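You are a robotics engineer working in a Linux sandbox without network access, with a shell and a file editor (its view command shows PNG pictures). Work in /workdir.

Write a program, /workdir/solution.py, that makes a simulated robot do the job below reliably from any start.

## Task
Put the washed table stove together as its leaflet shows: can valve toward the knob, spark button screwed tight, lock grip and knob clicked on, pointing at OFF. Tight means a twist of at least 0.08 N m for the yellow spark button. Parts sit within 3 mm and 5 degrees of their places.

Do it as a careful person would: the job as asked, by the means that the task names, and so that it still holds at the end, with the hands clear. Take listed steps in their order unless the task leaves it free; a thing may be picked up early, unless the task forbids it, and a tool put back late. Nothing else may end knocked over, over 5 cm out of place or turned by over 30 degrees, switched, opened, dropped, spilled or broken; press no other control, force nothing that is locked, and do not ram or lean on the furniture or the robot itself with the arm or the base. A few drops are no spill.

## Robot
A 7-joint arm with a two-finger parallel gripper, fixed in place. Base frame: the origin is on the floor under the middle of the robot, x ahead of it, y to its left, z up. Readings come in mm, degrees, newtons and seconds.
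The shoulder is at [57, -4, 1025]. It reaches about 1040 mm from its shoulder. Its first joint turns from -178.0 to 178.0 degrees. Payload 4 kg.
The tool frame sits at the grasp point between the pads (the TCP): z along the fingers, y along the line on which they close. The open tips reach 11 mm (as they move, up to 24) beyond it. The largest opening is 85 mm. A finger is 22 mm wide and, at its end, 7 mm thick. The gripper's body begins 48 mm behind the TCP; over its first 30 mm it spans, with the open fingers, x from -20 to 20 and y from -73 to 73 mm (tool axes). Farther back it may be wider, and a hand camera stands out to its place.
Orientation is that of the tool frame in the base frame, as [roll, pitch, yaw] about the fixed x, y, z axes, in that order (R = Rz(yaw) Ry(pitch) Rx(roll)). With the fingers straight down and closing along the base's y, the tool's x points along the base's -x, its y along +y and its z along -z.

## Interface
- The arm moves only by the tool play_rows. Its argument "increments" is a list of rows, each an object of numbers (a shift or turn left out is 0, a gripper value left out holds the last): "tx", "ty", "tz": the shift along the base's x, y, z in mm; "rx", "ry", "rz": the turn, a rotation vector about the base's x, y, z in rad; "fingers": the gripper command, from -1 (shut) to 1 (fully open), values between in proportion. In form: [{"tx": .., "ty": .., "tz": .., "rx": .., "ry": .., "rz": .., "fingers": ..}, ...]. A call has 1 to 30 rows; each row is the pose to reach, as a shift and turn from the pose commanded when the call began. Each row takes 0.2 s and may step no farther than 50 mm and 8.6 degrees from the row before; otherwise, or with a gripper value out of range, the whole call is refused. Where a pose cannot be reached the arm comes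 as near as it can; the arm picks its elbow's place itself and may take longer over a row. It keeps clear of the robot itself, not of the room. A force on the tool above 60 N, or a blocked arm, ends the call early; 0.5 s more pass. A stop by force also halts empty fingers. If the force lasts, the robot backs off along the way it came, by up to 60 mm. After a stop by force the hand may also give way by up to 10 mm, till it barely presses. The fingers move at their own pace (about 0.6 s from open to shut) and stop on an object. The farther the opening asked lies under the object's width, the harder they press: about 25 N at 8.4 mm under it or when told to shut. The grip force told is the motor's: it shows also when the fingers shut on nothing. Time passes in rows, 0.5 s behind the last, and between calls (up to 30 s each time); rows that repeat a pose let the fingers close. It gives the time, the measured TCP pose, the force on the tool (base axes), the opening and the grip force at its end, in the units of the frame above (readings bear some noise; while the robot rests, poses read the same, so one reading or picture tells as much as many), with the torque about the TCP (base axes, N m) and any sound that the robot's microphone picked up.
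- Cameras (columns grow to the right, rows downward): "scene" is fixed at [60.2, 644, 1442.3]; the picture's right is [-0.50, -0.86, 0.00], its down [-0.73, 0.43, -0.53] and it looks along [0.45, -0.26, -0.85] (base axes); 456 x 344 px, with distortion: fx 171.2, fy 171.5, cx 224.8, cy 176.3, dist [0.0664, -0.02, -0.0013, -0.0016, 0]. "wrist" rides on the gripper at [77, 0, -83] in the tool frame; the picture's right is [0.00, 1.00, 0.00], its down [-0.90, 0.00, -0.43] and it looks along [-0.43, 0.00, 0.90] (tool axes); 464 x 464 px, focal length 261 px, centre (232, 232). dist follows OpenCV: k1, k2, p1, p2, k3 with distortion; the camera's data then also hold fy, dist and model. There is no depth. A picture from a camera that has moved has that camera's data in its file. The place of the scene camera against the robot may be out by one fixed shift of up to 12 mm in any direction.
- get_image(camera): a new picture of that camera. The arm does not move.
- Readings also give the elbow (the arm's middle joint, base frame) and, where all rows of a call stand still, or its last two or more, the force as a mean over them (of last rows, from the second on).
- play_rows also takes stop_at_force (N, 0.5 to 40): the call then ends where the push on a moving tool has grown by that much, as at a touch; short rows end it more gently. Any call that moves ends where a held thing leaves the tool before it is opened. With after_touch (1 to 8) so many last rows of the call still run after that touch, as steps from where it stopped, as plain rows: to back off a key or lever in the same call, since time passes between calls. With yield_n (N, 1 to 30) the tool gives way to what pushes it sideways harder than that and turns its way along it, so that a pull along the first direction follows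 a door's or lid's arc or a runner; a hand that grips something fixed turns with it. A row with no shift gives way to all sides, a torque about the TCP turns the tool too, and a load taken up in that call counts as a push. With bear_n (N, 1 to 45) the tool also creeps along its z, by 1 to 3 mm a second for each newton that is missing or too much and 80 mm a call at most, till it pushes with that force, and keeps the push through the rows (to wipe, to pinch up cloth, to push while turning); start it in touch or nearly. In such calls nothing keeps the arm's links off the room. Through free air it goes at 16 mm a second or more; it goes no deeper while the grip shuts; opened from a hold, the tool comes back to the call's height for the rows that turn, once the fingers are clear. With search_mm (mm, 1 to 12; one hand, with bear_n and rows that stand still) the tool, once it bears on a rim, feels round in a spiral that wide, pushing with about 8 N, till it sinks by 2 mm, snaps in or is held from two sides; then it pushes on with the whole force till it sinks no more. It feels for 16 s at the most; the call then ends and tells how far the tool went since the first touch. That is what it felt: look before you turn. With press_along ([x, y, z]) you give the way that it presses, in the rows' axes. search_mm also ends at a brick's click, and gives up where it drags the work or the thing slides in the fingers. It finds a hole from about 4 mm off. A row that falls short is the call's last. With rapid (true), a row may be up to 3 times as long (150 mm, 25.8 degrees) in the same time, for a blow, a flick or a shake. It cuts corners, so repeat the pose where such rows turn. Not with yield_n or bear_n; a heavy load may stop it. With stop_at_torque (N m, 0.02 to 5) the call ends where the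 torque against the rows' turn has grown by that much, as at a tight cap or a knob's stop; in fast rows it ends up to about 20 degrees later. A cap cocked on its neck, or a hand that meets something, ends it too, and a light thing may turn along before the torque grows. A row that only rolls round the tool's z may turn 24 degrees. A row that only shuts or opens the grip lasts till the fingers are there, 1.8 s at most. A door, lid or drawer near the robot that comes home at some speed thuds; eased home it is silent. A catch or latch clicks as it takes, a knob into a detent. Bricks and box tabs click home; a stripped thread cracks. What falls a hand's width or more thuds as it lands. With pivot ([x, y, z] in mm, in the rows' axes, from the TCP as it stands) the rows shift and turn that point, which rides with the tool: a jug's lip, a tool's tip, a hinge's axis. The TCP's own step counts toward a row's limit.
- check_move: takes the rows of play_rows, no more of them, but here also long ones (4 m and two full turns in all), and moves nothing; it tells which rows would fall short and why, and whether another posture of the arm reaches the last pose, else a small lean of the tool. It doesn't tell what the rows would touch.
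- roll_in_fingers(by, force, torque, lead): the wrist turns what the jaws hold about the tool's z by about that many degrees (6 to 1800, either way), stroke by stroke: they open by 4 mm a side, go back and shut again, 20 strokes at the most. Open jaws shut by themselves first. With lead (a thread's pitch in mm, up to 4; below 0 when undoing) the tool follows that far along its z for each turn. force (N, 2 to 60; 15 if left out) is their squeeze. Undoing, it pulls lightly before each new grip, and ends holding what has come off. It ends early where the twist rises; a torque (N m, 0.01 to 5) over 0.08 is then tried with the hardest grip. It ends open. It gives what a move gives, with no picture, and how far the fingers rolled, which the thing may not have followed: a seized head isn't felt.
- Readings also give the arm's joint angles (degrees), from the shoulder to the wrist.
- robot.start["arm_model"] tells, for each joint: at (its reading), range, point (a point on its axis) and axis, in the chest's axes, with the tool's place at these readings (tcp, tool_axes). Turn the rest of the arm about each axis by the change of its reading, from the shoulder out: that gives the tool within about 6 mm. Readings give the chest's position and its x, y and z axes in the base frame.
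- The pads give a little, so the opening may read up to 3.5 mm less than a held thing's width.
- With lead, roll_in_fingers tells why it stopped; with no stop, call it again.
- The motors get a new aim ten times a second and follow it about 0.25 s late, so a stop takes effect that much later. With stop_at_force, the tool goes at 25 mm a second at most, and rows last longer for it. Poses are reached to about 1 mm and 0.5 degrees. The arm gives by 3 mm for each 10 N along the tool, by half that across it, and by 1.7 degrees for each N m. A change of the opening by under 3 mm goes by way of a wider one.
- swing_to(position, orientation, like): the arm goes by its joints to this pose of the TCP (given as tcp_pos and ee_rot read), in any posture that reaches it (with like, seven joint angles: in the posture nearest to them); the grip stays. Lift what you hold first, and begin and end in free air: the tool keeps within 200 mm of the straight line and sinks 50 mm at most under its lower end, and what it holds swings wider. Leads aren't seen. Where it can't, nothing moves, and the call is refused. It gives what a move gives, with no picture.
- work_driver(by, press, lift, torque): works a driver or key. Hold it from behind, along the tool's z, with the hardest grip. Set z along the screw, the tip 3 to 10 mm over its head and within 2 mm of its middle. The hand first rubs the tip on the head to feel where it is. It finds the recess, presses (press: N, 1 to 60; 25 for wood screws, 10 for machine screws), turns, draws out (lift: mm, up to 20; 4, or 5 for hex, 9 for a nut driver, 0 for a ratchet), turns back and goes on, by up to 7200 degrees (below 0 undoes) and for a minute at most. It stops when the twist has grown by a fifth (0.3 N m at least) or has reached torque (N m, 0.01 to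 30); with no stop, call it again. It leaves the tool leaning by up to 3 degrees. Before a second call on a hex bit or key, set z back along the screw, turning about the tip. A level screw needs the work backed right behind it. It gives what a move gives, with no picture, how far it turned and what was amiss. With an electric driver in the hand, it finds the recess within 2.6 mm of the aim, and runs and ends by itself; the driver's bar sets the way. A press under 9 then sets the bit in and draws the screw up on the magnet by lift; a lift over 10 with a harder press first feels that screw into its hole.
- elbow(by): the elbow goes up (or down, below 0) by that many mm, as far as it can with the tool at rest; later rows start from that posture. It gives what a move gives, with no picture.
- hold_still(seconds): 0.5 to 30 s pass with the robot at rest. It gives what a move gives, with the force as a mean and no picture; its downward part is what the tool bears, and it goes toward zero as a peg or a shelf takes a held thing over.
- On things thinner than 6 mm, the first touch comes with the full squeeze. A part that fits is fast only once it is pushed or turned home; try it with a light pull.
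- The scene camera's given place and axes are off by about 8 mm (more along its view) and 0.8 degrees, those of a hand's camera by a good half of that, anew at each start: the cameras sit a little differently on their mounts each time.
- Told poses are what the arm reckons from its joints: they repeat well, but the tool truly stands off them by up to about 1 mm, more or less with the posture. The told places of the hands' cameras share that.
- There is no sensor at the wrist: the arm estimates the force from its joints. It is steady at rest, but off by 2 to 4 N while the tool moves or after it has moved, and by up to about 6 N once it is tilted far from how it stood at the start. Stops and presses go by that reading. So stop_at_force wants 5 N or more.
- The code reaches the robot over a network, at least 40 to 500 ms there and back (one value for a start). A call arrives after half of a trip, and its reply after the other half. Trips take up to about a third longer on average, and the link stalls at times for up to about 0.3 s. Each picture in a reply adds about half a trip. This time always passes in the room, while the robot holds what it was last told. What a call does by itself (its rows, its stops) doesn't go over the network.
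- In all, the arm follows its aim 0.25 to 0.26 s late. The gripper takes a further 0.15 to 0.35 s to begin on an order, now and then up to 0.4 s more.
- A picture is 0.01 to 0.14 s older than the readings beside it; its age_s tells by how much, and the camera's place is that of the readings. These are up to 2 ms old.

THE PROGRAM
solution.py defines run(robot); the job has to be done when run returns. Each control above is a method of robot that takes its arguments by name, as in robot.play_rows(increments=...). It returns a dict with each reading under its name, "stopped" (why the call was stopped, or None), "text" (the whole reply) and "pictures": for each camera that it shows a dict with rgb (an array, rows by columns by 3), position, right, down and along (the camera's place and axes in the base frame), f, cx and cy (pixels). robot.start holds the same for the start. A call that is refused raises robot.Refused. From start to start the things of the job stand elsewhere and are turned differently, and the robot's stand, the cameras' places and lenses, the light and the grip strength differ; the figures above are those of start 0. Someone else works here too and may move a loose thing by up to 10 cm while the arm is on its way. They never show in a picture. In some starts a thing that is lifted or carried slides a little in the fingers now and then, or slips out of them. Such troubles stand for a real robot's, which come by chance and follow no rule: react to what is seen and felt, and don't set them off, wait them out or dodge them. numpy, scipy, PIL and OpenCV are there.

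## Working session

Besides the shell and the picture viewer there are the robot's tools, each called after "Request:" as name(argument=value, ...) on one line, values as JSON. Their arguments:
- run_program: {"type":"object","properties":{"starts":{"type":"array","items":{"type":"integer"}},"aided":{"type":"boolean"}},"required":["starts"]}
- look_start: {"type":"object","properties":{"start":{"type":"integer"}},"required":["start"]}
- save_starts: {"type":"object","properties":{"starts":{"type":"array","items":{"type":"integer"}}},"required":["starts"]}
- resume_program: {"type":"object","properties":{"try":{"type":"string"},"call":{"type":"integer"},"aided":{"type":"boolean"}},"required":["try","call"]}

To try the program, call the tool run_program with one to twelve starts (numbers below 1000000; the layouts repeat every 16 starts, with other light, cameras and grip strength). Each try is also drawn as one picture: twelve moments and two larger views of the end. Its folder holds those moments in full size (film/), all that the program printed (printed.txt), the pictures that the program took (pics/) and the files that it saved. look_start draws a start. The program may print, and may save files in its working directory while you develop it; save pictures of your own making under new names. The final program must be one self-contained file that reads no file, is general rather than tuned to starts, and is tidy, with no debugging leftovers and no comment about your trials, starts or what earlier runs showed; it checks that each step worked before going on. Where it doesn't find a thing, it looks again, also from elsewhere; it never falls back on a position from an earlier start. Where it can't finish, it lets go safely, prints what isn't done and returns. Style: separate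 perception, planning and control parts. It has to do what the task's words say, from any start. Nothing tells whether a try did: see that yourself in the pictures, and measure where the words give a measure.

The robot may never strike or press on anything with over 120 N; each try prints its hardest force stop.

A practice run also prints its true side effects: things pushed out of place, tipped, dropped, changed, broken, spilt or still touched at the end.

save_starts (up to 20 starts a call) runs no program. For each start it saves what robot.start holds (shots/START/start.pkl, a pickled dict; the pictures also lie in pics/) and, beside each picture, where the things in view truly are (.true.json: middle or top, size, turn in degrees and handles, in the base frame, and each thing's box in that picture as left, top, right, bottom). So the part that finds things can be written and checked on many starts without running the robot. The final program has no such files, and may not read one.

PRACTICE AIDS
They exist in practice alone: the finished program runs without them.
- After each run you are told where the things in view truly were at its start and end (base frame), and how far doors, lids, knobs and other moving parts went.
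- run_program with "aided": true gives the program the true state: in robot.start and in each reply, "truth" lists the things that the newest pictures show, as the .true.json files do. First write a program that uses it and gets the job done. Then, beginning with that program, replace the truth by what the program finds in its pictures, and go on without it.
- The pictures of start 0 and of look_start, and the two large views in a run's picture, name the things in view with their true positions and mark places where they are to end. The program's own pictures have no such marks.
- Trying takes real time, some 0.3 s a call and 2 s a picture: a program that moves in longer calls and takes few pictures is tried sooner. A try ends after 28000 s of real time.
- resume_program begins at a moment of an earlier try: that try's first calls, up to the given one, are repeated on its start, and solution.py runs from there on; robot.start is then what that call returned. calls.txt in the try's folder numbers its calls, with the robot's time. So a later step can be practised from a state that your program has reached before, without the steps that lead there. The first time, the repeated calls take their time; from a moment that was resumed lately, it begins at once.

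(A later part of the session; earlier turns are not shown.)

```bash
cd /workdir && sed -n 300,600p src/d_find.py; cat src/e_arm.py
```

```text
def apart(shape, points, pose, things):
    """How far a shape, with these points on it, keeps from the things."""
    least, placed = 50.0, carry(pose, points)
    for thing in things:
        near = placed[np.linalg.norm(placed - thing.middle, axis=1) < thing.kind.radius + least]
        if len(near):
            least = min(least, thing.kind.shape.distance(carry(inverse(thing.pose), near)).min(),
                        shape.distance(carry(inverse(pose) @ thing.pose, thing.kind.shape.points)).min())
    return least


class Load:
    """A thing in the hand: its pose in the tool frame, followed from the picture taken as it was gripped."""
    CREEP, SLIDE = (0.1, 0.03, 0.1, 0.05, 0.2, 0.05, 0.4), (0.6, 0.3, 4, 0.5, 4, 0.5, 0.4)

    def __init__(self, thing, touch, view):
        self.thing, self.touch = thing, touch
        self.held = self.gripped = inverse(view.tool) @ thing.pose
        self.imprint = Trace(view, view.camera, thing.kind.shape, thing.pose, [], 3.5).imprint()
        self.half_width = np.abs(carry(self.held, thing.kind.corners)[:, 1]).max()

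    def fit(self, held, view, hiders, reach, spread, slide=0, swing=0):
        """Fits a slide (z is down) and a swing about the pads; returns how well the view bears it out, and the pose.

        The last number widens the thing: a bright background eats into its outline, which would pass for distance.
        """
        pivot = shift(*self.touch) @ turn(y=np.degrees(np.arctan2(-view.tool[2, 0], -view.tool[2, 2])))

        def moved(numbers):
            return pivot @ twist(numbers[:6]) @ inverse(pivot) @ held

        def shown(numbers):
            return view.tool @ np.diag([1, 1 + numbers[6] / self.half_width, 1, 1]) @ moved(numbers)

        numbers = fit_edges([(view, self.imprint, hiders)], lambda numbers: [(view.camera, shown(numbers))], spread, reach,
                            np.array([0, 0, slide, 0, swing, 0, 0], float))[0]
        trace = Trace(view, view.camera, self.imprint, shown(numbers), hiders, 3.5)
        offsets, strength = trace.peaks(np.zeros(len(trace.points)), 1.0)
        telling = 0.1 + trace.normals[:, 1] ** 2
        like = telling @ (strength * np.exp(-(offsets / 1.5) ** 2)) / (telling.sum() + 3)
        return like - 0.015 * np.hypot(min(numbers[2], numbers[2] / 8), numbers[4] / 2), moved(numbers)

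    def follow(self, view, hiders):
        like, held = max((self.fit(pose, view, hiders, 0, self.CREEP) for pose in (self.held, self.gripped)),
                         key=lambda fit: fit[0])
        starts = [(6, 0, 0), (25, 0, 0)] + [(4, slide, swing) for slide in (0, 4, 8) for swing in (-8, -4, 0, 4, 8)]
        far_like, far = max((self.fit(self.held, view, hiders, reach, self.SLIDE, slide, swing)
                             for reach, slide, swing in starts), key=lambda fit: fit[0])
        if far_like > max(like + 0.12, 0.3):
            self.held = far
        elif like > 0.25:
            self.held = held


class World:
    """Where the stove and the parts are, and what else stands on the table."""
    SLICE, SPAN = 45.0, 140.0

    def __init__(self, mount, case):
        self.mount, self.case, self.things = mount, Thing(CASE, case), []
        self.table, self.load, self.phantoms = case[2, 3], None, []
        self.corner, self.room, self.ground = np.eye(4), None, None

    def adopt(self, view):
        view.camera = view.told @ self.mount
        view.load = [(self.load.thing.kind.shape, view.tool @ self.load.held)] if self.load else []
        return view

    def all_but(self, *things):
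        things += (self.load.thing,) if self.load else ()
        return [thing for thing in [self.case] + self.things if thing not in things and not thing.lost]

    def riders(self, thing):
        return [other for other in self.things if other.seat] if thing is self.case else []

    def near(self, point, distance, *without):
        return [thing for thing in self.all_but(*without)
                if np.linalg.norm((thing.middle - point)[:2]) < thing.kind.radius + distance]

    def hiders(self, point, *without):
        return [(thing.kind.shape, thing.pose) for thing in self.near(point, 170, *without)]

    def on_table(self, x, y, yaw=0.0):
        return flat(x, y, self.table, yaw)

    def place(self, thing, pose):
        """Notes the new pose of a thing; what is fitted to the case goes with the case."""
        for rider in self.riders(thing):
            rider.pose = pose @ inverse(thing.pose) @ rider.pose
        thing.pose = pose

    def taken(self, kind, pose, *without):
        """Whether another thing is already where this one would be."""
        inner = carry(pose, kind.filling)
        return any((shape.distance(carry(inverse(place), inner)) < 1.0).mean() > 0.15
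                   for shape, place in self.hiders(carry(pose, kind.middle), *without))

    def candidates(self, kind, chart, rests, count, *without):
        """Places where the chart and its views bear out this kind of thing, as (merit, pose)."""
        found = sorted((pair for rest in rests for pair in chart.search(kind, rest, count)), key=lambda pair: -pair[0])
        for score, pose in found[:2 * count]:
            views = best_views(chart.views, carry(pose, kind.middle), 4)
            if score > 0.12 and views and not self.taken(kind, pose, *without):
                hiders = self.hiders(pose[:3, 3], *without)
                if kind is KNOB and tilt_of(pose) < 10:
                    pose = pointed(settle(kind, pose, views, hiders, 3)[0], views)
                pose, like = settle(kind, pose, views, hiders, 3)
                if like.strict > 0.42 and score * like.strict > kind.merit:
                    yield score * like.strict, pose

    def missing(self):
        return [kind for kind, count in LOOSE.items() if sum(thing.kind is kind for thing in self.things) < count]

    def take_stock(self, views):
        """Finds the things that are still missing, the clearest first."""
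        chart = Chart(views, self.case.pose @ shift(50, -50), 640, 360)
        found = [(merit, kind, pose) for kind in self.missing()
                 for merit, pose in self.candidates(kind, chart, kind.usual_rests, LOOSE[kind] + 3)]
        for _, kind, pose in sorted(found, key=lambda entry: -entry[0]):
            if kind in self.missing() and not self.taken(kind, pose):
                self.things.append(Thing(kind, pose))

    def shown(self, thing, view, step=(0, 0, 0)):
        """How many edge points of a thing the view should show, or would after this step of the hand."""
        back = shift(*np.negative(step))
        hiders = [(shape, back @ pose) for shape, pose in self.hiders(thing.middle, thing)] + view.load
        return len(Trace(view, view.camera, thing.kind.shape, back @ thing.pose, hiders, 1).points)

    def in_sight(self, thing, views):
        """Whether the views should show enough of a thing to tell if it is there."""
        enough = min(0.12 * len(thing.kind.shape.points), 100)
        return sum(self.shown(thing, view) for view in views) > enough * len(views)

    def refit(self, thing, views, reach=8, spread=(4, 4, 0, 0, 0, 4), trust=1.0):
        """Follows a thing that is about where it was; returns whether the views show it there."""
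        pose, like = settle(thing.kind, thing.pose, views, self.hiders(thing.middle, thing), reach, spread)
        if like.mild < 0.45 or misturned(thing.kind, pose, views):
            return False
        self.place(thing, blend(thing.pose, pose, trust))
        return True

    def seen_through(self, thing, pose, views):
        """Whether the views show the edges that a thing at this pose would hide."""
        hiders, on_edge = self.hiders(carry(pose, thing.kind.middle), thing), []
        for view, (shape, place) in itertools.product(views, hiders):
            trace = Trace(view, view.camera, shape, place, [other for other in hiders if other[1] is not place], 3.5)
            offsets, strength = trace.peaks(np.zeros(len(trace.points)), 0.8)
            back = inverse(pose)
            hidden = thing.kind.shape.hides(carry(back, view.camera[:3, 3]), carry(back @ place, trace.points), -1.0)
            on_edge.extend((strength * (np.abs(offsets) < trace.slack))[hidden])
        return np.sum(on_edge) > 0.42 * (len(on_edge) + 5)

    def sits(self, thing, seat, views):
        """Whether the views show a thing in its seat, rather than nowhere or askew."""
        hiders = self.hiders(seat[:3, 3], thing)
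        snug, askew = (settle(thing.kind, seat, views, hiders, 6, spread) for spread in (SNUG, ASKEW))
        pose, like = askew if askew[1].edges > snug[1].edges + 0.1 else snug
        if (like.mild < 0.45 or not thing.kind.fits(pose, seat) or misturned(thing.kind, pose, views)
                or like.edges < 0.7 and self.seen_through(thing, pose, views)):
            return False
        thing.pose = pose
        return True

    def recover_case(self, views):
        """Searches for the stove round where it was; returns whether it is found."""
        chart = Chart(views, self.on_table(*self.case.middle[:2]), 130 + CASE.radius, 130 + CASE.radius)
        found = list(self.candidates(CASE, chart, CASE.rests, 4, self.case, *self.riders(self.case)))
        if found:
            self.place(self.case, max(found, key=lambda pair: pair[0])[1])
        return bool(found)

    def rested(self, kind, pose):
        """The pose laid exactly into a rest on the table that it is near, or None."""
        for rest in kind.rests:
            error, middle = pose @ inverse(rest), carry(rest, kind.middle)
            x, y, z = carry(pose, kind.middle)
            if tilt_of(error) < 3 + 200 / kind.radius and abs(z - self.table - middle[2]) < 3.5:
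                return self.on_table(x, y, yaw_of(error)) @ shift(*-middle[:2]) @ rest
        return None

    def doubt(self, thing, pose):
        """How unlikely it is that a thing lies so: afloat, sunk into something, upside down, or where none was felt."""
        kind, middle = thing.kind, carry(pose, thing.kind.middle)
        height = carry(pose, kind.corners)[:, 2].min() - self.table
        afloat = min(height, apart(kind.shape, kind.skin, pose, self.all_but(thing)))
        return (np.clip(0.04 * (afloat - 2.5), 0, 0.3) + max(0, -0.07 * (height + 1.2)) + 0.04 * (tilt_of(pose) > 130)
                + self.taken(kind, pose, thing) + sum(0.1 * (np.linalg.norm(middle - at) < 15) for at in self.phantoms))

    def examine(self, thing, pose, views):
        """Fits a thing freely near a rough pose; returns how well the views bear it out, and its pose."""
        kind, hiders = thing.kind, self.hiders(carry(pose, thing.kind.middle), thing)
        for reach in (6, 3):
            pose, like = settle(kind, pose, views, hiders, reach, (4, 4, 4) + (200 / kind.radius,) * 3)
        if kind.round and tilt_of(pose) > 1:
            pose = pose @ turn(z=np.degrees(np.arctan2(-pose[2, 1], -pose[2, 0])))
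        if (rested := self.rested(kind, pose)) is not None:
            rested, rested_like = settle(kind, rested, views, hiders, 3)
            if rested_like.edges > like.edges - 0.06:
                return rested_like.strict + 0.06 - self.doubt(thing, rested), rested
        return like.strict - self.doubt(thing, pose), pose

    def recover(self, thing, views, point, seats):
        """Searches round a point for a thing that may lie in any way, or in a seat; returns whether it is found."""
        kind, near = thing.kind, self.near(point, self.SPAN + 60, thing)
        height = max([carry(other.pose, other.kind.corners)[:, 2].max() - self.table for other in near] + [0])
        volume = Volume(kind, views, [(other.kind.shape, other.pose) for other in near], np.r_[point[:2], self.table],
                        self.SPAN, min(height, 100) + kind.radius + 10)
        step, tried, fits = np.degrees(2.4 * volume.cell / kind.radius), [], [(0.0, thing.pose)]
        for seat in seats:
            pose, like = settle(kind, seat, views, self.hiders(seat[:3, 3], thing), 3, SNUG)
            fits.append((like.strict + (0.08 if gap(thing.pose, seat) < 10 else -0.08), pose))
        for least, most in ((0, 20), (20, 50)):
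            found = sorted(map(volume.search, kind.attitudes(step, least, most)), key=lambda pair: -pair[0])
            fresh = (pose for score, pose in found[:300] if score > 0.8 * found[0][0]
                     and all(max(np.divide(kind.astray(pose, other), (8, 16))) > 1 for other in tried)
                     and not self.taken(kind, pose, thing))
            for pose in itertools.islice(fresh, 12):
                tried.append(pose)
                fits.append(self.examine(thing, pose, views))
            fits += [self.examine(thing, pose, views) for _, pose in heapq.nlargest(2, fits, key=lambda fit: fit[0])]
            like, pose = next((like, pose) for like, pose in sorted(fits, key=lambda fit: -fit[0])
                              if not 0.42 < like < 0.75 or not self.seen_through(thing, pose, views))
            if like > 0.65:
                break
        if like > 0.42:
            thing.pose, thing.lost = pointed(pose, views) if kind is KNOB and tilt_of(pose) < 50 else pose, False
        return like > 0.42

    def map_obstacles(self, views):
        """Marks, slice by slice above the table, what no view shows as bare table or as a known thing."""
        chart = Chart(views, self.case.pose @ shift(50, -50), 700, 450)
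        bare = [view.bare() for view in views]
        known = [np.maximum(mask, cv2.dilate(np.float32(np.max([view.silhouette(thing.kind.shape, thing.pose)
                 for thing in self.all_but()], axis=0)), np.ones((15, 15)))) for view, mask in zip(views, bare)]

        def share(masks, height):
            level = int(height / chart.LAYER)
            weights = chart.weights(level)
            seen = sum(weights)
            return sum(chart.warp(view, mask, level, 1) * weight
                       for view, mask, weight in zip(views, masks, weights)) / (seen + 1e-6), seen > 0.2

        labels = ndimage.label(ndimage.binary_opening(share(known, 0)[0] > 0.5, iterations=3))[0]
        large = np.flatnonzero(np.bincount(labels.ravel())[1:] * chart.CELL ** 2 > 250 ** 2) + 1
        filled = np.zeros(labels.shape, np.uint8)
        if len(large):
            cv2.fillConvexPoly(filled, cv2.convexHull(np.argwhere(np.isin(labels, large))[:, ::-1].astype(np.int32)), 1)
        filled, slices = filled > 0, []
        for height in self.SLICE * np.arange(1, 4):
            free, seen = share(known, height)
            filled = filled & (free < 0.25) & (seen | bool(slices))
            solid = ndimage.binary_opening(ndimage.binary_closing(filled, iterations=2), iterations=4)
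            solid[0, 0] = True
            slices.append((ndimage.distance_transform_edt(~solid) - ndimage.distance_transform_edt(solid)) * chart.CELL)
        self.corner, self.room = chart.corner, np.array(slices)
        self.ground = ConvexHull(np.concatenate([carry(thing.pose, thing.kind.corners)[:, :2]
                                                 for thing in self.all_but()])).equations

    def over_table(self, point, margin):
        """Whether a point is, by this margin, within the outline of where the things first stood."""
        return (self.ground @ [*point[:2], 1]).max() < -margin

    def room_for(self, points):
        """How far the points keep from the obstacles; below zero if they reach into one."""
        x, y, z = carry(inverse(self.corner), points).T
        index = np.array([z / self.SLICE - 1, y / Chart.CELL, x / Chart.CELL]).astype(int)
        index = np.clip(index, 0, np.array(self.room.shape)[:, None] - 1)
        return np.maximum(self.room[tuple(index)], z - 200).min()


# ======================================================================================
# Planning
# ======================================================================================

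DOWN = turn(y=180)


def tool_pose(reading):
    pose = shift(*reading["tcp_pos"])
    pose[:3, :3] = Rotation.from_euler("xyz", reading["ee_rot"], degrees=True).as_matrix()
    return pose


class Arm:
    """The arm's kinematics with its elbow upright."""

    def __init__(self, start):
        model = start["arm_model"]
        points = np.array(model["point"]) @ np.array(start["chest axes"]) + start["chest position"]
        tcp = np.array(model["tcp"]) @ np.array(start["chest axes"]) + start["chest position"]
        self.shoulder = np.r_[points[0, :2], points[1, 2]]
        self.upper, self.fore = np.linalg.norm(points[3] - points[1]), np.linalg.norm(points[5] - points[3])
        self.hand = np.linalg.norm(tcp - points[5])
        self.longest, self.shortest = self.upper + self.fore - 7, 262.0
        self.camera = inverse(tool_pose(start)) @ View(start["pictures"]["wrist"], tool_pose(start), 85).told

    def wrist(self, tool):
        return tool[:3, 3] - self.hand * tool[:3, 2] - self.shoulder

    def joints(self, tool):
        wrist = self.wrist(tool)
        cosine = (wrist @ wrist - self.upper ** 2 - self.fore ** 2) / (2 * self.upper * self.fore)
        elbow = np.arccos(np.clip(cosine, -1, 1))
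        lift = np.arctan2(np.hypot(*wrist[:2]), wrist[2]) - np.arctan2(self.fore * np.sin(elbow),
                                                                       self.upper + self.fore * np.cos(elbow))
        base, lift, elbow = np.degrees([np.arctan2(wrist[1], wrist[0]), lift, elbow])
        rest = turn(y=-lift - elbow) @ turn(z=-base) @ tool @ turn(z=180)
        fifth, seventh = -np.degrees(np.arctan2([rest[1, 2], rest[2, 1]], [rest[0, 2], -rest[2, 0]]))
        return np.array([base, lift, 0.0, elbow, fifth, tilt_of(rest), seventh])

    @staticmethod
    def orientation(joints):
        return (turn(z=joints[0]) @ turn(y=joints[1] + joints[3]) @ turn(z=-joints[4]) @ turn(y=joints[5])
                @ turn(z=180 - joints[6]))

    def strain(self, tool):
        """How near to its limits the arm is in this pose: 0 at ease, infinite out of reach."""
        length = np.linalg.norm(self.wrist(tool))
        if not self.shortest - 0.5 <= length <= self.longest + 0.5:
            return np.inf
        joints = self.joints(tool)
        room = np.array([(self.longest - length) / 35, (length - self.shortest) / 30, (125 - abs(joints[4])) / 40,
                         (joints[5] - 14) / 18, (113 - joints[5]) / 10, (168 - abs(joints[6])) / 30])
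        return np.inf if room.min() < -0.03 else float((np.maximum(1 - room, 0) ** 2).sum())

    def within_reach(self, tool):
        """The pose, moved level toward or away from the shoulder as far as the arm's length demands."""
        wrist = self.wrist(tool)
        length = np.clip(np.linalg.norm(wrist), self.shortest + 2, self.longest - 2)
        level = np.sqrt(max(length ** 2 - wrist[2] ** 2, 1.0))
        return shift(*(unit(wrist[:2]) * level - wrist[:2])) @ tool

    def bearing(self, point):
        return np.degrees(np.arctan2(*(point[:2] - self.shoulder[:2])[::-1]))

    def viewpoint(self, target, distance, side=0, roll=0, lean=25):
        """An easy pose that aims the hand's camera at a point, leaning sideways, rolled and leaning out by so much."""
        def aimed(lean):
            tool = turn(z=self.bearing(target)) @ turn(x=side) @ turn(y=-lean) @ turn(z=180 + roll) @ DOWN
            camera = tool @ self.camera
            return self.within_reach(shift(*(target - distance * camera[:3, 2] - camera[:3, 3])) @ tool)

        leans = sorted(range(0, 51, 5), key=lambda other: abs(other - lean + 2))
        return min(map(aimed, leans), key=lambda tool: round(self.strain(tool), 1))


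def between(a, b, step=40.0, turn_step=7.5):
    """Poses on the straight way from a to b, without a."""
    count = max(1, int(np.ceil(max(gap(a, b) / step, angle_between(a, b) / turn_step))))
    return [blend(a, b, share) for share in np.arange(1, count + 1) / count]


def crossing(arm, start, roll, goal, step):
    """Poses from the start, where the last joint reads roll, to the goal, on which the wrist turns as its joints allow."""
    first, last = arm.joints(start), arm.joints(goal)
    first[6] = roll + wrap(first[6] - roll)
    count = int(max(gap(start, goal) / step, np.abs(last - first).max() / 7)) + 1
    return [shift(*(start[:3, 3] * (1 - k) + goal[:3, 3] * k)) @ arm.orientation(first * (1 - k) + last * k)
            for k in np.arange(count + 1) / count]


def through(corners, step=42.0):
    """Rows along straight ways from each pose to the next, that come to rest at the last."""
    return [pose for a, b in zip(corners, corners[1:]) if gap(a, b) + angle_between(a, b) > 0.05
            for pose in between(a, b, step, 8.2)] + corners[-1:]
```

```bash
cd /workdir && cat src/f_plan.py src/g_hand.py
```

```text
Grip = namedtuple("Grip", "tool touch width wide loose cost")
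Grip.__doc__ = """The tool and the middle of its touch in the part's frame, the part's width there, the openings for
coming to the part and for leaving it, and how poor a grip it is."""
Seat = namedtuple("Seat", "host pose entry caught drops room lean cost", defaults=((0,), 4.0, 66.0, 0.0))
Seat.__doc__ = """A part's pose in the frame of the thing that bears it, how far it sinks into that place, the height
under which it is caught in it, the heights from which it may be let go where the fingers cannot follow it, the most
room that they can have there, and how far they may lean."""
Plan = namedtuple("Plan", "cost thing grip seat drop")
UP = np.array([0.0, 0.0, 1.0])


def pinches(point, headings, tilts, width, cost=0.0, wide=None, corner=0.0):
    """Grips whose finger tips reach a point of the part. At heading 0 they close along the part's y.

    A tilted tip brings its lower corner to the point, if that is to lie so far off the tip's middle.
    """
    for heading, flip, tilt in itertools.product(headings, (0, 180), tilts):
        tips = flat(*point, heading + flip) @ DOWN @ turn(y=tilt) @ shift(x=corner * np.clip(tilt / 20, -1, 1))
        yield Grip(tips @ shift(z=-tip_reach(width)), np.add(point, (0, 0, 5)), width, wide or min(width + 18, 85),
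                   min(width + 5, 85), cost + (tilt / 40) ** 2)


def clasps(touch, headings, width, lean=(0, 0, 0), cost=0.8):
    """Grips from all round on a point of the part, for when it has fallen over; the pads' ends or corners hold it."""
    for heading, flip, tilt in itertools.product(headings, (0, 180), range(-180, 180, 10)):
        frame = shift(*touch) @ turn(*lean) @ turn(z=heading + flip) @ DOWN @ turn(y=tilt)
        for aside, depth, poor in ((0, 10, 0.0), (0, 4.5, 0.3), (-7, 4, 0.7), (7, 4, 0.7)):
            yield Grip(frame @ shift(aside, 0, depth - tip_reach(width)), np.array(touch), width, min(width + 18, 85),
                       width + 5, cost + poor)


def spread_of(most, step=5):
    return range(-most, most + 1, step)


def upright_grips(kind):
    all_round = range(0, 180, 15)
    if kind is PAN:
        yield from pinches((0, 0, PAN_FLOOR + 1.2), all_round, spread_of(45), 79, corner=8)
    elif kind is HEAD:
        yield from pinches((0, 0, 19), range(0, 180, 10), spread_of(65), 53.5)
    elif kind is CAP:
        yield from pinches((0, 0, 7.5), all_round, spread_of(35), 51.5, corner=8)
    elif kind is RING:
        for heading in range(0, 360, 15):
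            for height, cost in ((15, 0.0), (18, 0.6)):
                point = carry(turn(z=heading), (0, 42, height))
                yield from pinches(point, [heading], [*spread_of(30), -50, -40, 40, 50], 2.6, cost, wide=22)
    elif kind is SUPPORT:
        yield from pinches((11, 0, 28), [0], spread_of(50), 11.5)
    elif kind is CRADLE:
        for side, (height, cost) in itertools.product((-1, 1), ((8, 0.0), (12, 0.5))):
            yield from pinches((side * 28, 0, height), [0], spread_of(30), 76, cost)
            for end in (-32, 32):
                yield from pinches((side * 28, end, height), [0], spread_of(30), 12, cost + 0.5)
    elif kind is CAN:
        for heading, lean, height in itertools.product(range(0, 360, 15), range(50, 131, 5), (70, 80)):
            for flip in (0, 180):
                tips = flat(0, 0, height, heading) @ DOWN @ turn(y=lean) @ turn(z=flip) @ shift(z=7)
                yield Grip(tips @ shift(z=-tip_reach(65)), np.array([0, 0, height]), 65, 85, 70, 0.03 * (height - 70))
    elif kind is COVER:
        yield from pinches((0, 0, 31), [90], spread_of(50), 12, corner=10)
        yield from pinches((0, 0, 32), [0], spread_of(50), 50, 0.7, corner=6)
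    elif kind is BATTERY:
        yield from pinches((0, 0, 40), all_round, spread_of(40), 14, corner=6)
    elif kind is BUTTON:
        yield from pinches((0, 0, 14), all_round, [0], 27.6)
    elif kind is LOCK:
        yield from pinches((0, 0, 8), all_round, spread_of(30), 19.6, corner=6)
    elif kind is KNOB:
        yield from pinches((0, 0, 4), all_round, spread_of(30), 34, corner=6)


WAISTS = {HEAD: (27, 53.5), CAP: (10, 51.5), BATTERY: (41, 14), BUTTON: (14, 27.6), LOCK: (13, 19.6), KNOB: (8, 34)}


@functools.lru_cache(maxsize=None)
def grips_for(kind, fallen):
    grips = list(upright_grips(kind))
    if fallen and kind in WAISTS:
        grips += clasps((0, 0, WAISTS[kind][0]), range(0, 180, 30), WAISTS[kind][1])
    elif fallen and kind is SUPPORT:
        grips += [*clasps((12, 0, 27), [0], 11.5), *clasps((12, 0, 17), [90], 33.5),
                  *clasps((9, 0, 24), [0], 47.7, (90, 0, 0)), *clasps((0, 0, 40), [90], 57.5, cost=1.5)]
    return grips


def seats_for(kind, world, spins=24):
    """The free places that the leaflet has for this kind of part, in all the turns that are as good as each other."""
    def host(wanted):
        return next(thing for thing in world.things if thing.kind is wanted)

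    case, any_way = world.case, [turn(z=360 * k / spins) for k in range(spins)]
    if kind is PAN:
        return [Seat(case, flat(*BURNER_AT, DECK, yaw), 16, 3.5) for yaw in (0, 90, 180, 270)]
    if kind is HEAD:
        return [Seat(case, shift(*BURNER_AT, DECK) @ way, 16, 8) for way in any_way]
    if kind is CAP:
        return [Seat(host(HEAD), shift(z=28) @ way, 6, 3.2, room=0.5) for way in any_way]
    if kind is RING:
        return [Seat(host(PAN), shift(z=PAN_FLOOR) @ way, 6, 3.2, (0, 2, 4), 0.5) for way in any_way]
    if kind is SUPPORT:
        seats = [Seat(host(PAN), turn(z=yaw) @ shift(67.0, 0, PAN_FLOOR), 12, 6) for yaw in (45, 135, 225, 315)]
        return [seat for seat in seats if not any(thing.seat and gap(thing.pose, seated(seat)) < 10 for thing in world.things)]
    if kind is CRADLE:
        return [Seat(case, flat(*BAY_AT, BAY_FLOOR, yaw), 55, 15, (0, 4, 8, 12)) for yaw in (0, 180)]
    if kind is CAN:
        lying_in_bay = shift(*BAY_AT, 44.3) @ turn(x=90) @ shift(z=-64.8)
        return [Seat(case, lying_in_bay @ way, 53, 10, (0, 4, 8, 11), 1.0) for way in any_way]
    if kind is COVER:
        return [Seat(case, flat(*BAY_AT, LEDGE, yaw), 26, 5) for yaw in (0, 180)]
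    if kind is BATTERY:
        return [Seat(case, shift(*TUBE_AT, 30.5) @ way, 38, 15, (0, 2, 4, 8, 12), 2.0) for way in any_way]
    if kind is BUTTON:
        return [Seat(case, shift(*TUBE_AT, 58.5) @ way, 23, 9, lean=8) for way in any_way]
    if kind is LOCK:
        return [Seat(case, shift(*LOCK_AT, 58.5) @ way, 12, 2, lean=31) for way in any_way]
    return [Seat(case, flat(*KNOB_AT, 58.5, -90), 12, 2, lean=31)]


def seated(seat, drop=0.0):
    """The pose of a part in its seat, or so far above it."""
    return shift(z=drop) @ (seat.host.pose @ seat.pose if seat.host else seat.pose)


class Planner:
    """Chooses grips and ways that the arm can reach and that keep clear of everything on the table."""

    def __init__(self, arm, world):
        self.arm, self.world, self.failed = arm, world, []

    @staticmethod
    def clearance(tool, opening, things):
        return apart(*hand_bulk(round(opening)), tool, things)

    @staticmethod
    def risk(clearance, least, ample):
        return np.inf if clearance < least else 3 * max(0.0, (ample - clearance) / (ample - least)) ** 2

    def strain(self, tool, rise):
        return max(self.arm.strain(tool), self.arm.strain(shift(z=rise) @ tool))

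    def way_out(self, tool, opening, things):
        """How the open hand best leaves a pose, straight up or else back along its fingers, and its room on that way."""
        def room(way):
            return min(self.clearance(shift(*(way * far)) @ tool, opening, things) for far in (8, 18, 32))

        upward = room(UP)
        backward = room(-tool[:3, 2]) if upward < 1.0 else -np.inf
        return (-tool[:3, 2], backward) if backward > upward + 0.5 else (UP, upward)

    def table_risk(self, tool, grip):
        height = carry(tool, hand_bulk(round(grip.width))[1])[:, 2].min() - self.world.table
        room = self.world.room_for(carry(tool, hand_bulk(round(grip.wide))[1]))
        return np.inf if height < 1.0 else 0.15 * max(0.0, 15 - room)

    def pick_risk(self, thing, grip):
        tool, world = thing.pose @ grip.tool, self.world
        risk = self.table_risk(tool, grip) + sum(gap(tool, other) < 15 and angle_between(tool, other) < 25
                                                 for other in self.failed)
        if risk < np.inf:
            risk += self.risk(self.clearance(tool, grip.wide, [thing]), 0.2, 1.0)
        if risk < np.inf:
            risk += self.risk(self.clearance(tool, grip.wide, world.all_but(thing)), 0.5, 8.0)
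        return risk if risk == np.inf or self.way_out(tool, grip.wide, world.all_but())[1] > 0 else np.inf

    def place_risk(self, thing, plan):
        pose, grip, others = seated(plan.seat, plan.drop), plan.grip, self.world.all_but(thing)
        tool, least = pose @ grip.tool, min(0.0, plan.seat.room - 1.5)
        risk = self.table_risk(tool, grip)
        if risk < np.inf:
            risk += self.risk(min(self.clearance(tool, opening, others) for opening in (grip.width, grip.loose)),
                              least, plan.seat.room)
        return risk if risk == np.inf or self.way_out(tool, grip.loose, others + [Thing(thing.kind, pose)])[1] > least else np.inf

    def choose(self, thing, seats, most=9.0, held=None):
        """The cheapest way to grip a thing, unless it is held, and bring it to a seat; or None. Dear checks come last."""
        def reachable(plan):
            yield plan._replace(cost=plan.cost + self.strain(thing.pose @ plan.grip.tool, 50))

        def picked(plan):
            risk = self.pick_risk(thing, plan.grip)
            yield plan._replace(cost=plan.cost + risk)
            if risk > 1.0:
                narrow = plan.grip._replace(wide=min(plan.grip.width + 8, 85))
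                yield plan._replace(cost=plan.cost + 1.0 + self.pick_risk(thing, narrow), grip=narrow)

        def reached(plan):
            tools = goals @ plan.grip.tool
            for k in np.flatnonzero(-tools[:, 2, 2] > steepness):
                seat, key = seats[k], (plan.grip.width, *np.rint(tools[k, :3] * [20, 20, 20, 0.5] + 0.123).ravel())
                if key not in tried:
                    tried.add(key)
                    cost = plan.cost + seat.cost + self.strain(tools[k], seat.entry + 20)
                    yield from (plan._replace(cost=cost + 0.08 * drop, seat=seat, drop=drop) for drop in seat.drops)

        def placed(plan):
            yield plan._replace(cost=plan.cost + self.place_risk(thing, plan))

        if not seats:
            return None
        goals, steepness = np.array([seated(seat) for seat in seats]), np.cos(np.radians([seat.lean for seat in seats]))
        stages, order, tried = (reachable, picked, reached, placed), itertools.count(), set()
        grips = [held] if held else [grip for grip in grips_for(thing.kind, tilt_of(thing.pose) > 1)
                                     if thing.pose[2] @ grip.tool[:, 2] < -0.3
                                     and (-goals[:, 2] @ grip.tool[:, 2] > steepness).any()]
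        heap = sorted((grip.cost, next(order), 2 if held else 0, Plan(grip.cost, thing, grip, None, 0)) for grip in grips)
        while heap:
            _, _, stage, plan = heapq.heappop(heap)
            if stage == len(stages):
                return plan
            for better in stages[stage](plan):
                if better.cost < most:
                    heapq.heappush(heap, (better.cost, next(order), stage + 1, better))
        return None

    def spare_spots(self, thing):
        """A few free places on the table, well apart, those first where the arm is most at ease."""
        world, spots, chosen = self.world, [], []
        for x, y in itertools.product(range(-300, 451, 30), range(-275, 51, 25)):
            spot = world.on_table(*carry(world.case.pose, (x, y, 0))[:2])
            around = np.concatenate([carry(spot, circle(share * thing.kind.radius, z, 16)) for share, z in ((1, 8), (0.5, 1))])
            room = min(other.kind.shape.distance(carry(inverse(other.pose), around)).min() for other in world.all_but(thing))
            if world.over_table(spot[:3, 3], 0.5 * thing.kind.radius) and min(room, world.room_for(around)) > 8:
                far = abs(np.linalg.norm(spot[:2, 3] - self.arm.shoulder[:2]) - 500)
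                spots.append((far / 100 + self.risk(room, 0, 90), len(spots), spot))
        for _, _, spot in sorted(spots):
            if all(gap(spot, other) > 90 for other in chosen):
                chosen.append(spot)
        return chosen[:3]

    def homeward(self, thing):
        """The place where a thing first stood, as a list of one seat if it is still free."""
        free = thing.home is not None and apart(thing.kind.shape, thing.kind.skin, thing.home, self.world.all_but(thing)) > 3
        return [Seat(None, thing.home, 0, np.inf)] if free else []

    @staticmethod
    def layings(kind, pose, cost):
        """The seats on the table that leave a thing as at this pose, for all that can be seen."""
        spins = range(0, 360, 15) if kind.round and tilt_of(pose) > 1 else [0]
        return [Seat(None, pose @ turn(z=spin), 0, np.inf, cost=cost) for spin in spins]

    def stages(self, thing, seats, spot):
        """The ways to lay a thing on a spot from which new grips bring it to a seat, each with their cost."""
        kind, pose, stages = thing.kind, thing.pose, []
        for rest in kind.rests:
            if tilt_of(rest) > min(tilt_of(pose) + 20, 120):
                continue
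            goals, onward = seats + [stage for stage in stages if tilt_of(stage.pose) < tilt_of(rest) - 30], {}
            for yaw in range(0, 360, 30):
                thing.pose, alike = spot @ turn(z=yaw) @ rest, yaw if tilt_of(rest) > 1 else yaw % (kind.period or 1)
                if alike not in onward:
                    onward[alike] = self.choose(thing, goals, 6.0 if tilt_of(rest) < 1 else 11.0)
                if onward[alike]:
                    stages += self.layings(kind, thing.pose, onward[alike].cost + 2.5)
        thing.pose = pose
        return stages

    def detour(self, thing, seats):
        """The cheapest way to lay a thing on the table so that new grips can bring it to a seat, or None."""
        plans = (self.choose(thing, self.stages(thing, seats, spot), 20.0) for spot in self.spare_spots(thing))
        return next(filter(None, plans), None) or self.choose(thing, [home._replace(cost=8.0) for home in self.homeward(thing)
                                                                      if gap(home.pose, thing.pose) > 5], 20.0)

    def aside(self, thing, held=None):
        """The cheapest way to get a thing to a free place on the table, or None."""
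        seats = [seat for spot in self.spare_spots(thing) if held or gap(spot, thing.pose) > 80
                 for rest in thing.kind.rests for yaw in range(0, 360, 30)
                 for seat in self.layings(thing.kind, spot @ turn(z=yaw) @ rest, 1 + tilt_of(rest) / 20)]
        return self.choose(thing, seats + self.homeward(thing) * bool(held), 20.0, held)

    def next_move(self, kind):
        """The best plan that brings a part of this kind to its seat or nearer to it, or that makes room; else None."""
        world, seats = self.world, seats_for(kind, self.world)
        loose = [thing for thing in world.all_but(world.case) if not thing.seat and thing.kind is not STAND]
        things = [thing for thing in loose if thing.kind is kind]
        things = [thing for thing in things if thing.middle[2] > world.table + 50] or things
        if kind is SUPPORT:
            seats = [max(seats, key=lambda seat: np.linalg.norm(seated(seat)[:3, 3] - self.arm.shoulder))]
        plans = [self.choose(thing, seats) for thing in things if kind is not KNOB or tilt_of(thing.pose) < 50]
        if min((plan.cost for plan in plans if plan), default=np.inf) > 3.0:
            plans += [self.detour(thing, seats) for thing in things]
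        best = min(filter(None, plans), key=lambda plan: plan.cost, default=None)
        for thing in things * (not best):
            others = sorted((other for other in world.near(thing.middle, thing.kind.radius + 60, thing) if other in loose),
                            key=lambda other: np.linalg.norm(other.middle - thing.middle) - other.kind.radius)
            best = best or next(filter(None, map(self.aside, others)), None)
        return best

    def bulk(self, opening):
        """Points on the hand and its load, in the tool frame."""
        points, load = hand_bulk(round(opening))[1], self.world.load
        return np.r_[points, carry(load.held, load.thing.kind.skin)] if load else points

    def lift(self, tool, opening):
        """By how much the tool has to rise to be clear: with a load of what is near, else of all there is."""
        world, points = self.world, carry(tool, self.bulk(opening))
        lift = world.table + 25 - points[:, 2].min()
        for thing in world.all_but():
            corners = carry(thing.pose, thing.kind.corners)
            low = points[points[:, 2] < corners[:, 2].max() + 15]
            if world.load and len(low):
                outline = ConvexHull(corners[:, :2]).equations
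                low = low[(low[:, :2] @ outline[:, :2].T + outline[:, 2]).max(axis=1) < 35]
            if len(low):
                lift = max(lift, corners[:, 2].max() + 15 - low[:, 2].min())
        return max(lift, 0.0)

    def above(self, tool, opening):
        return self.arm.within_reach(shift(z=self.lift(tool, opening)) @ tool)

    def route(self, start, roll, goal, opening):
        """Rows from the start to the goal that pass over the things and the obstacles on the way."""
        step = 27.0 if self.world.load else 42.0
        level = crossing(self.arm, start, roll, goal, step - 4)
        places = np.array([pose[:2, 3] for pose in level])
        apart, lifts = np.linalg.norm(places[:, None] - places, axis=2), np.zeros(len(level))
        for _ in range(10):
            poses = [self.arm.within_reach(shift(z=lift) @ pose) for lift, pose in zip(lifts, level)]
            short = np.array([max(self.lift(pose, opening), 25 * (self.world.room_for(carry(pose, self.bulk(opening))) < 8))
                              for pose in poses])
            if short.max() < 2:
                break
            lifts = (lifts + short - 0.6 * np.maximum(apart - 15, 0)).max(axis=1)
        return through([start] + poses + [goal], step + 6)


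# ======================================================================================
# Control
# ======================================================================================

class Trouble(Exception):
    """A step did not go as planned."""


class Refusal(Trouble):
    """The robot would not make a move."""


class Failure(Exception):
    """The job cannot be finished."""


class Hand:
    """Moves the tool through poses and keeps the newest readings."""

    def __init__(self, robot):
        self.robot, self.reading, self.sounds = robot, robot.start, []
        self.held_width, self.camera, self.bias = None, None, np.eye(4)

    @property
    def pose(self):
        return self.bias @ tool_pose(self.reading)

    @property
    def opening(self):
        return self.reading["width"]

    @property
    def joints(self):
        return np.array(self.reading["joint angles"], float)

    def call(self, control, **arguments):
        """Uses a control of the robot; returns why the robot stopped, or None."""
        try:
            self.reading = getattr(self.robot, control)(**arguments)
        except self.robot.Refused as refusal:
            raise Refusal(f"the robot refused: {refusal}") from refusal
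        self.sounds += str(self.reading.get("heard", "")).replace(",", " ").split()
        if self.held_width and ("left the tool" in str(self.reading["stopped"]) or self.opening < self.held_width / 2):
            self.held_width = None
            raise Trouble("it slipped out of the fingers")
        return self.reading["stopped"]

    def play(self, poses, opening=None, **options):
        """Plays the poses as rows; returns why the robot stopped, or None."""
        origin = self.pose
        for first in range(0, len(poses), 30):
            rows = []
            for pose in poses[first:first + 30]:
                change = np.r_[pose[:3, 3] - origin[:3, 3], np.radians(rotation_vector(pose @ inverse(origin)))]
                rows.append(dict(zip(("tx", "ty", "tz", "rx", "ry", "rz"), change.tolist())))
                if opening is not None:
                    rows[-1]["fingers"] = float(np.clip(opening / 42.5 - 1, -1, 1))
            stopped = self.call("play_rows", increments=rows, **options)
            origin = poses[first + len(rows) - 1]
            if "left the tool" in str(stopped):
                nearest = min(range(first, first + len(rows)), key=lambda k: gap(poses[k], self.pose))
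                return self.play(between(self.pose, poses[nearest]) + poses[nearest + 1:], opening, **options)
            if stopped or (first + 30 < len(poses) and gap(self.pose, origin) > 8):
                return stopped or "a row fell short"
        return None

    def follow(self, poses, opening=None):
        """Plays poses through free air."""
        stopped = self.play(poses, opening)
        if stopped:
            raise Trouble(stopped)

    def move(self, goal, step=25.0):
        self.follow(between(self.pose, goal, step) + [goal])

    def feel(self, goal, step, way=UP):
        """Sinks slowly to the goal from this way, or to a touch; returns why the robot stopped, or None."""
        start = shift(*(way * (self.pose[2, 3] - goal[2, 3]) / way[2])) @ goal
        return self.play(between(start, goal, step), stop_at_force=8.0)

    def open(self, opening):
        self.held_width = None
        self.play([self.pose] * 3, opening)

    def grip(self, width):
        """Shuts the fingers; returns whether they hold something of about this width."""
        self.play([self.pose] * 3, 0)
        self.held_width = self.opening if max(width - 5, 1.0) < self.opening < width + 5 else None
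        return self.held_width is not None

    def swing(self, goal, joints):
        """Goes to a pose in about this posture; returns whether the robot found a way."""
        angles = Rotation.from_matrix(goal[:3, :3]).as_euler("xyz", degrees=True)
        try:
            self.call("swing_to", position=goal[:3, 3].tolist(), orientation=angles.tolist(), like=joints.tolist())
        except Refusal:
            return False
        return True

    def view(self, camera="wrist"):
        view = View(self.robot.get_image(camera=camera)["pictures"][camera], self.pose, self.opening)
        if camera == "wrist" and self.camera is not None:
            view.tool = view.told @ inverse(self.camera)
        return view
```

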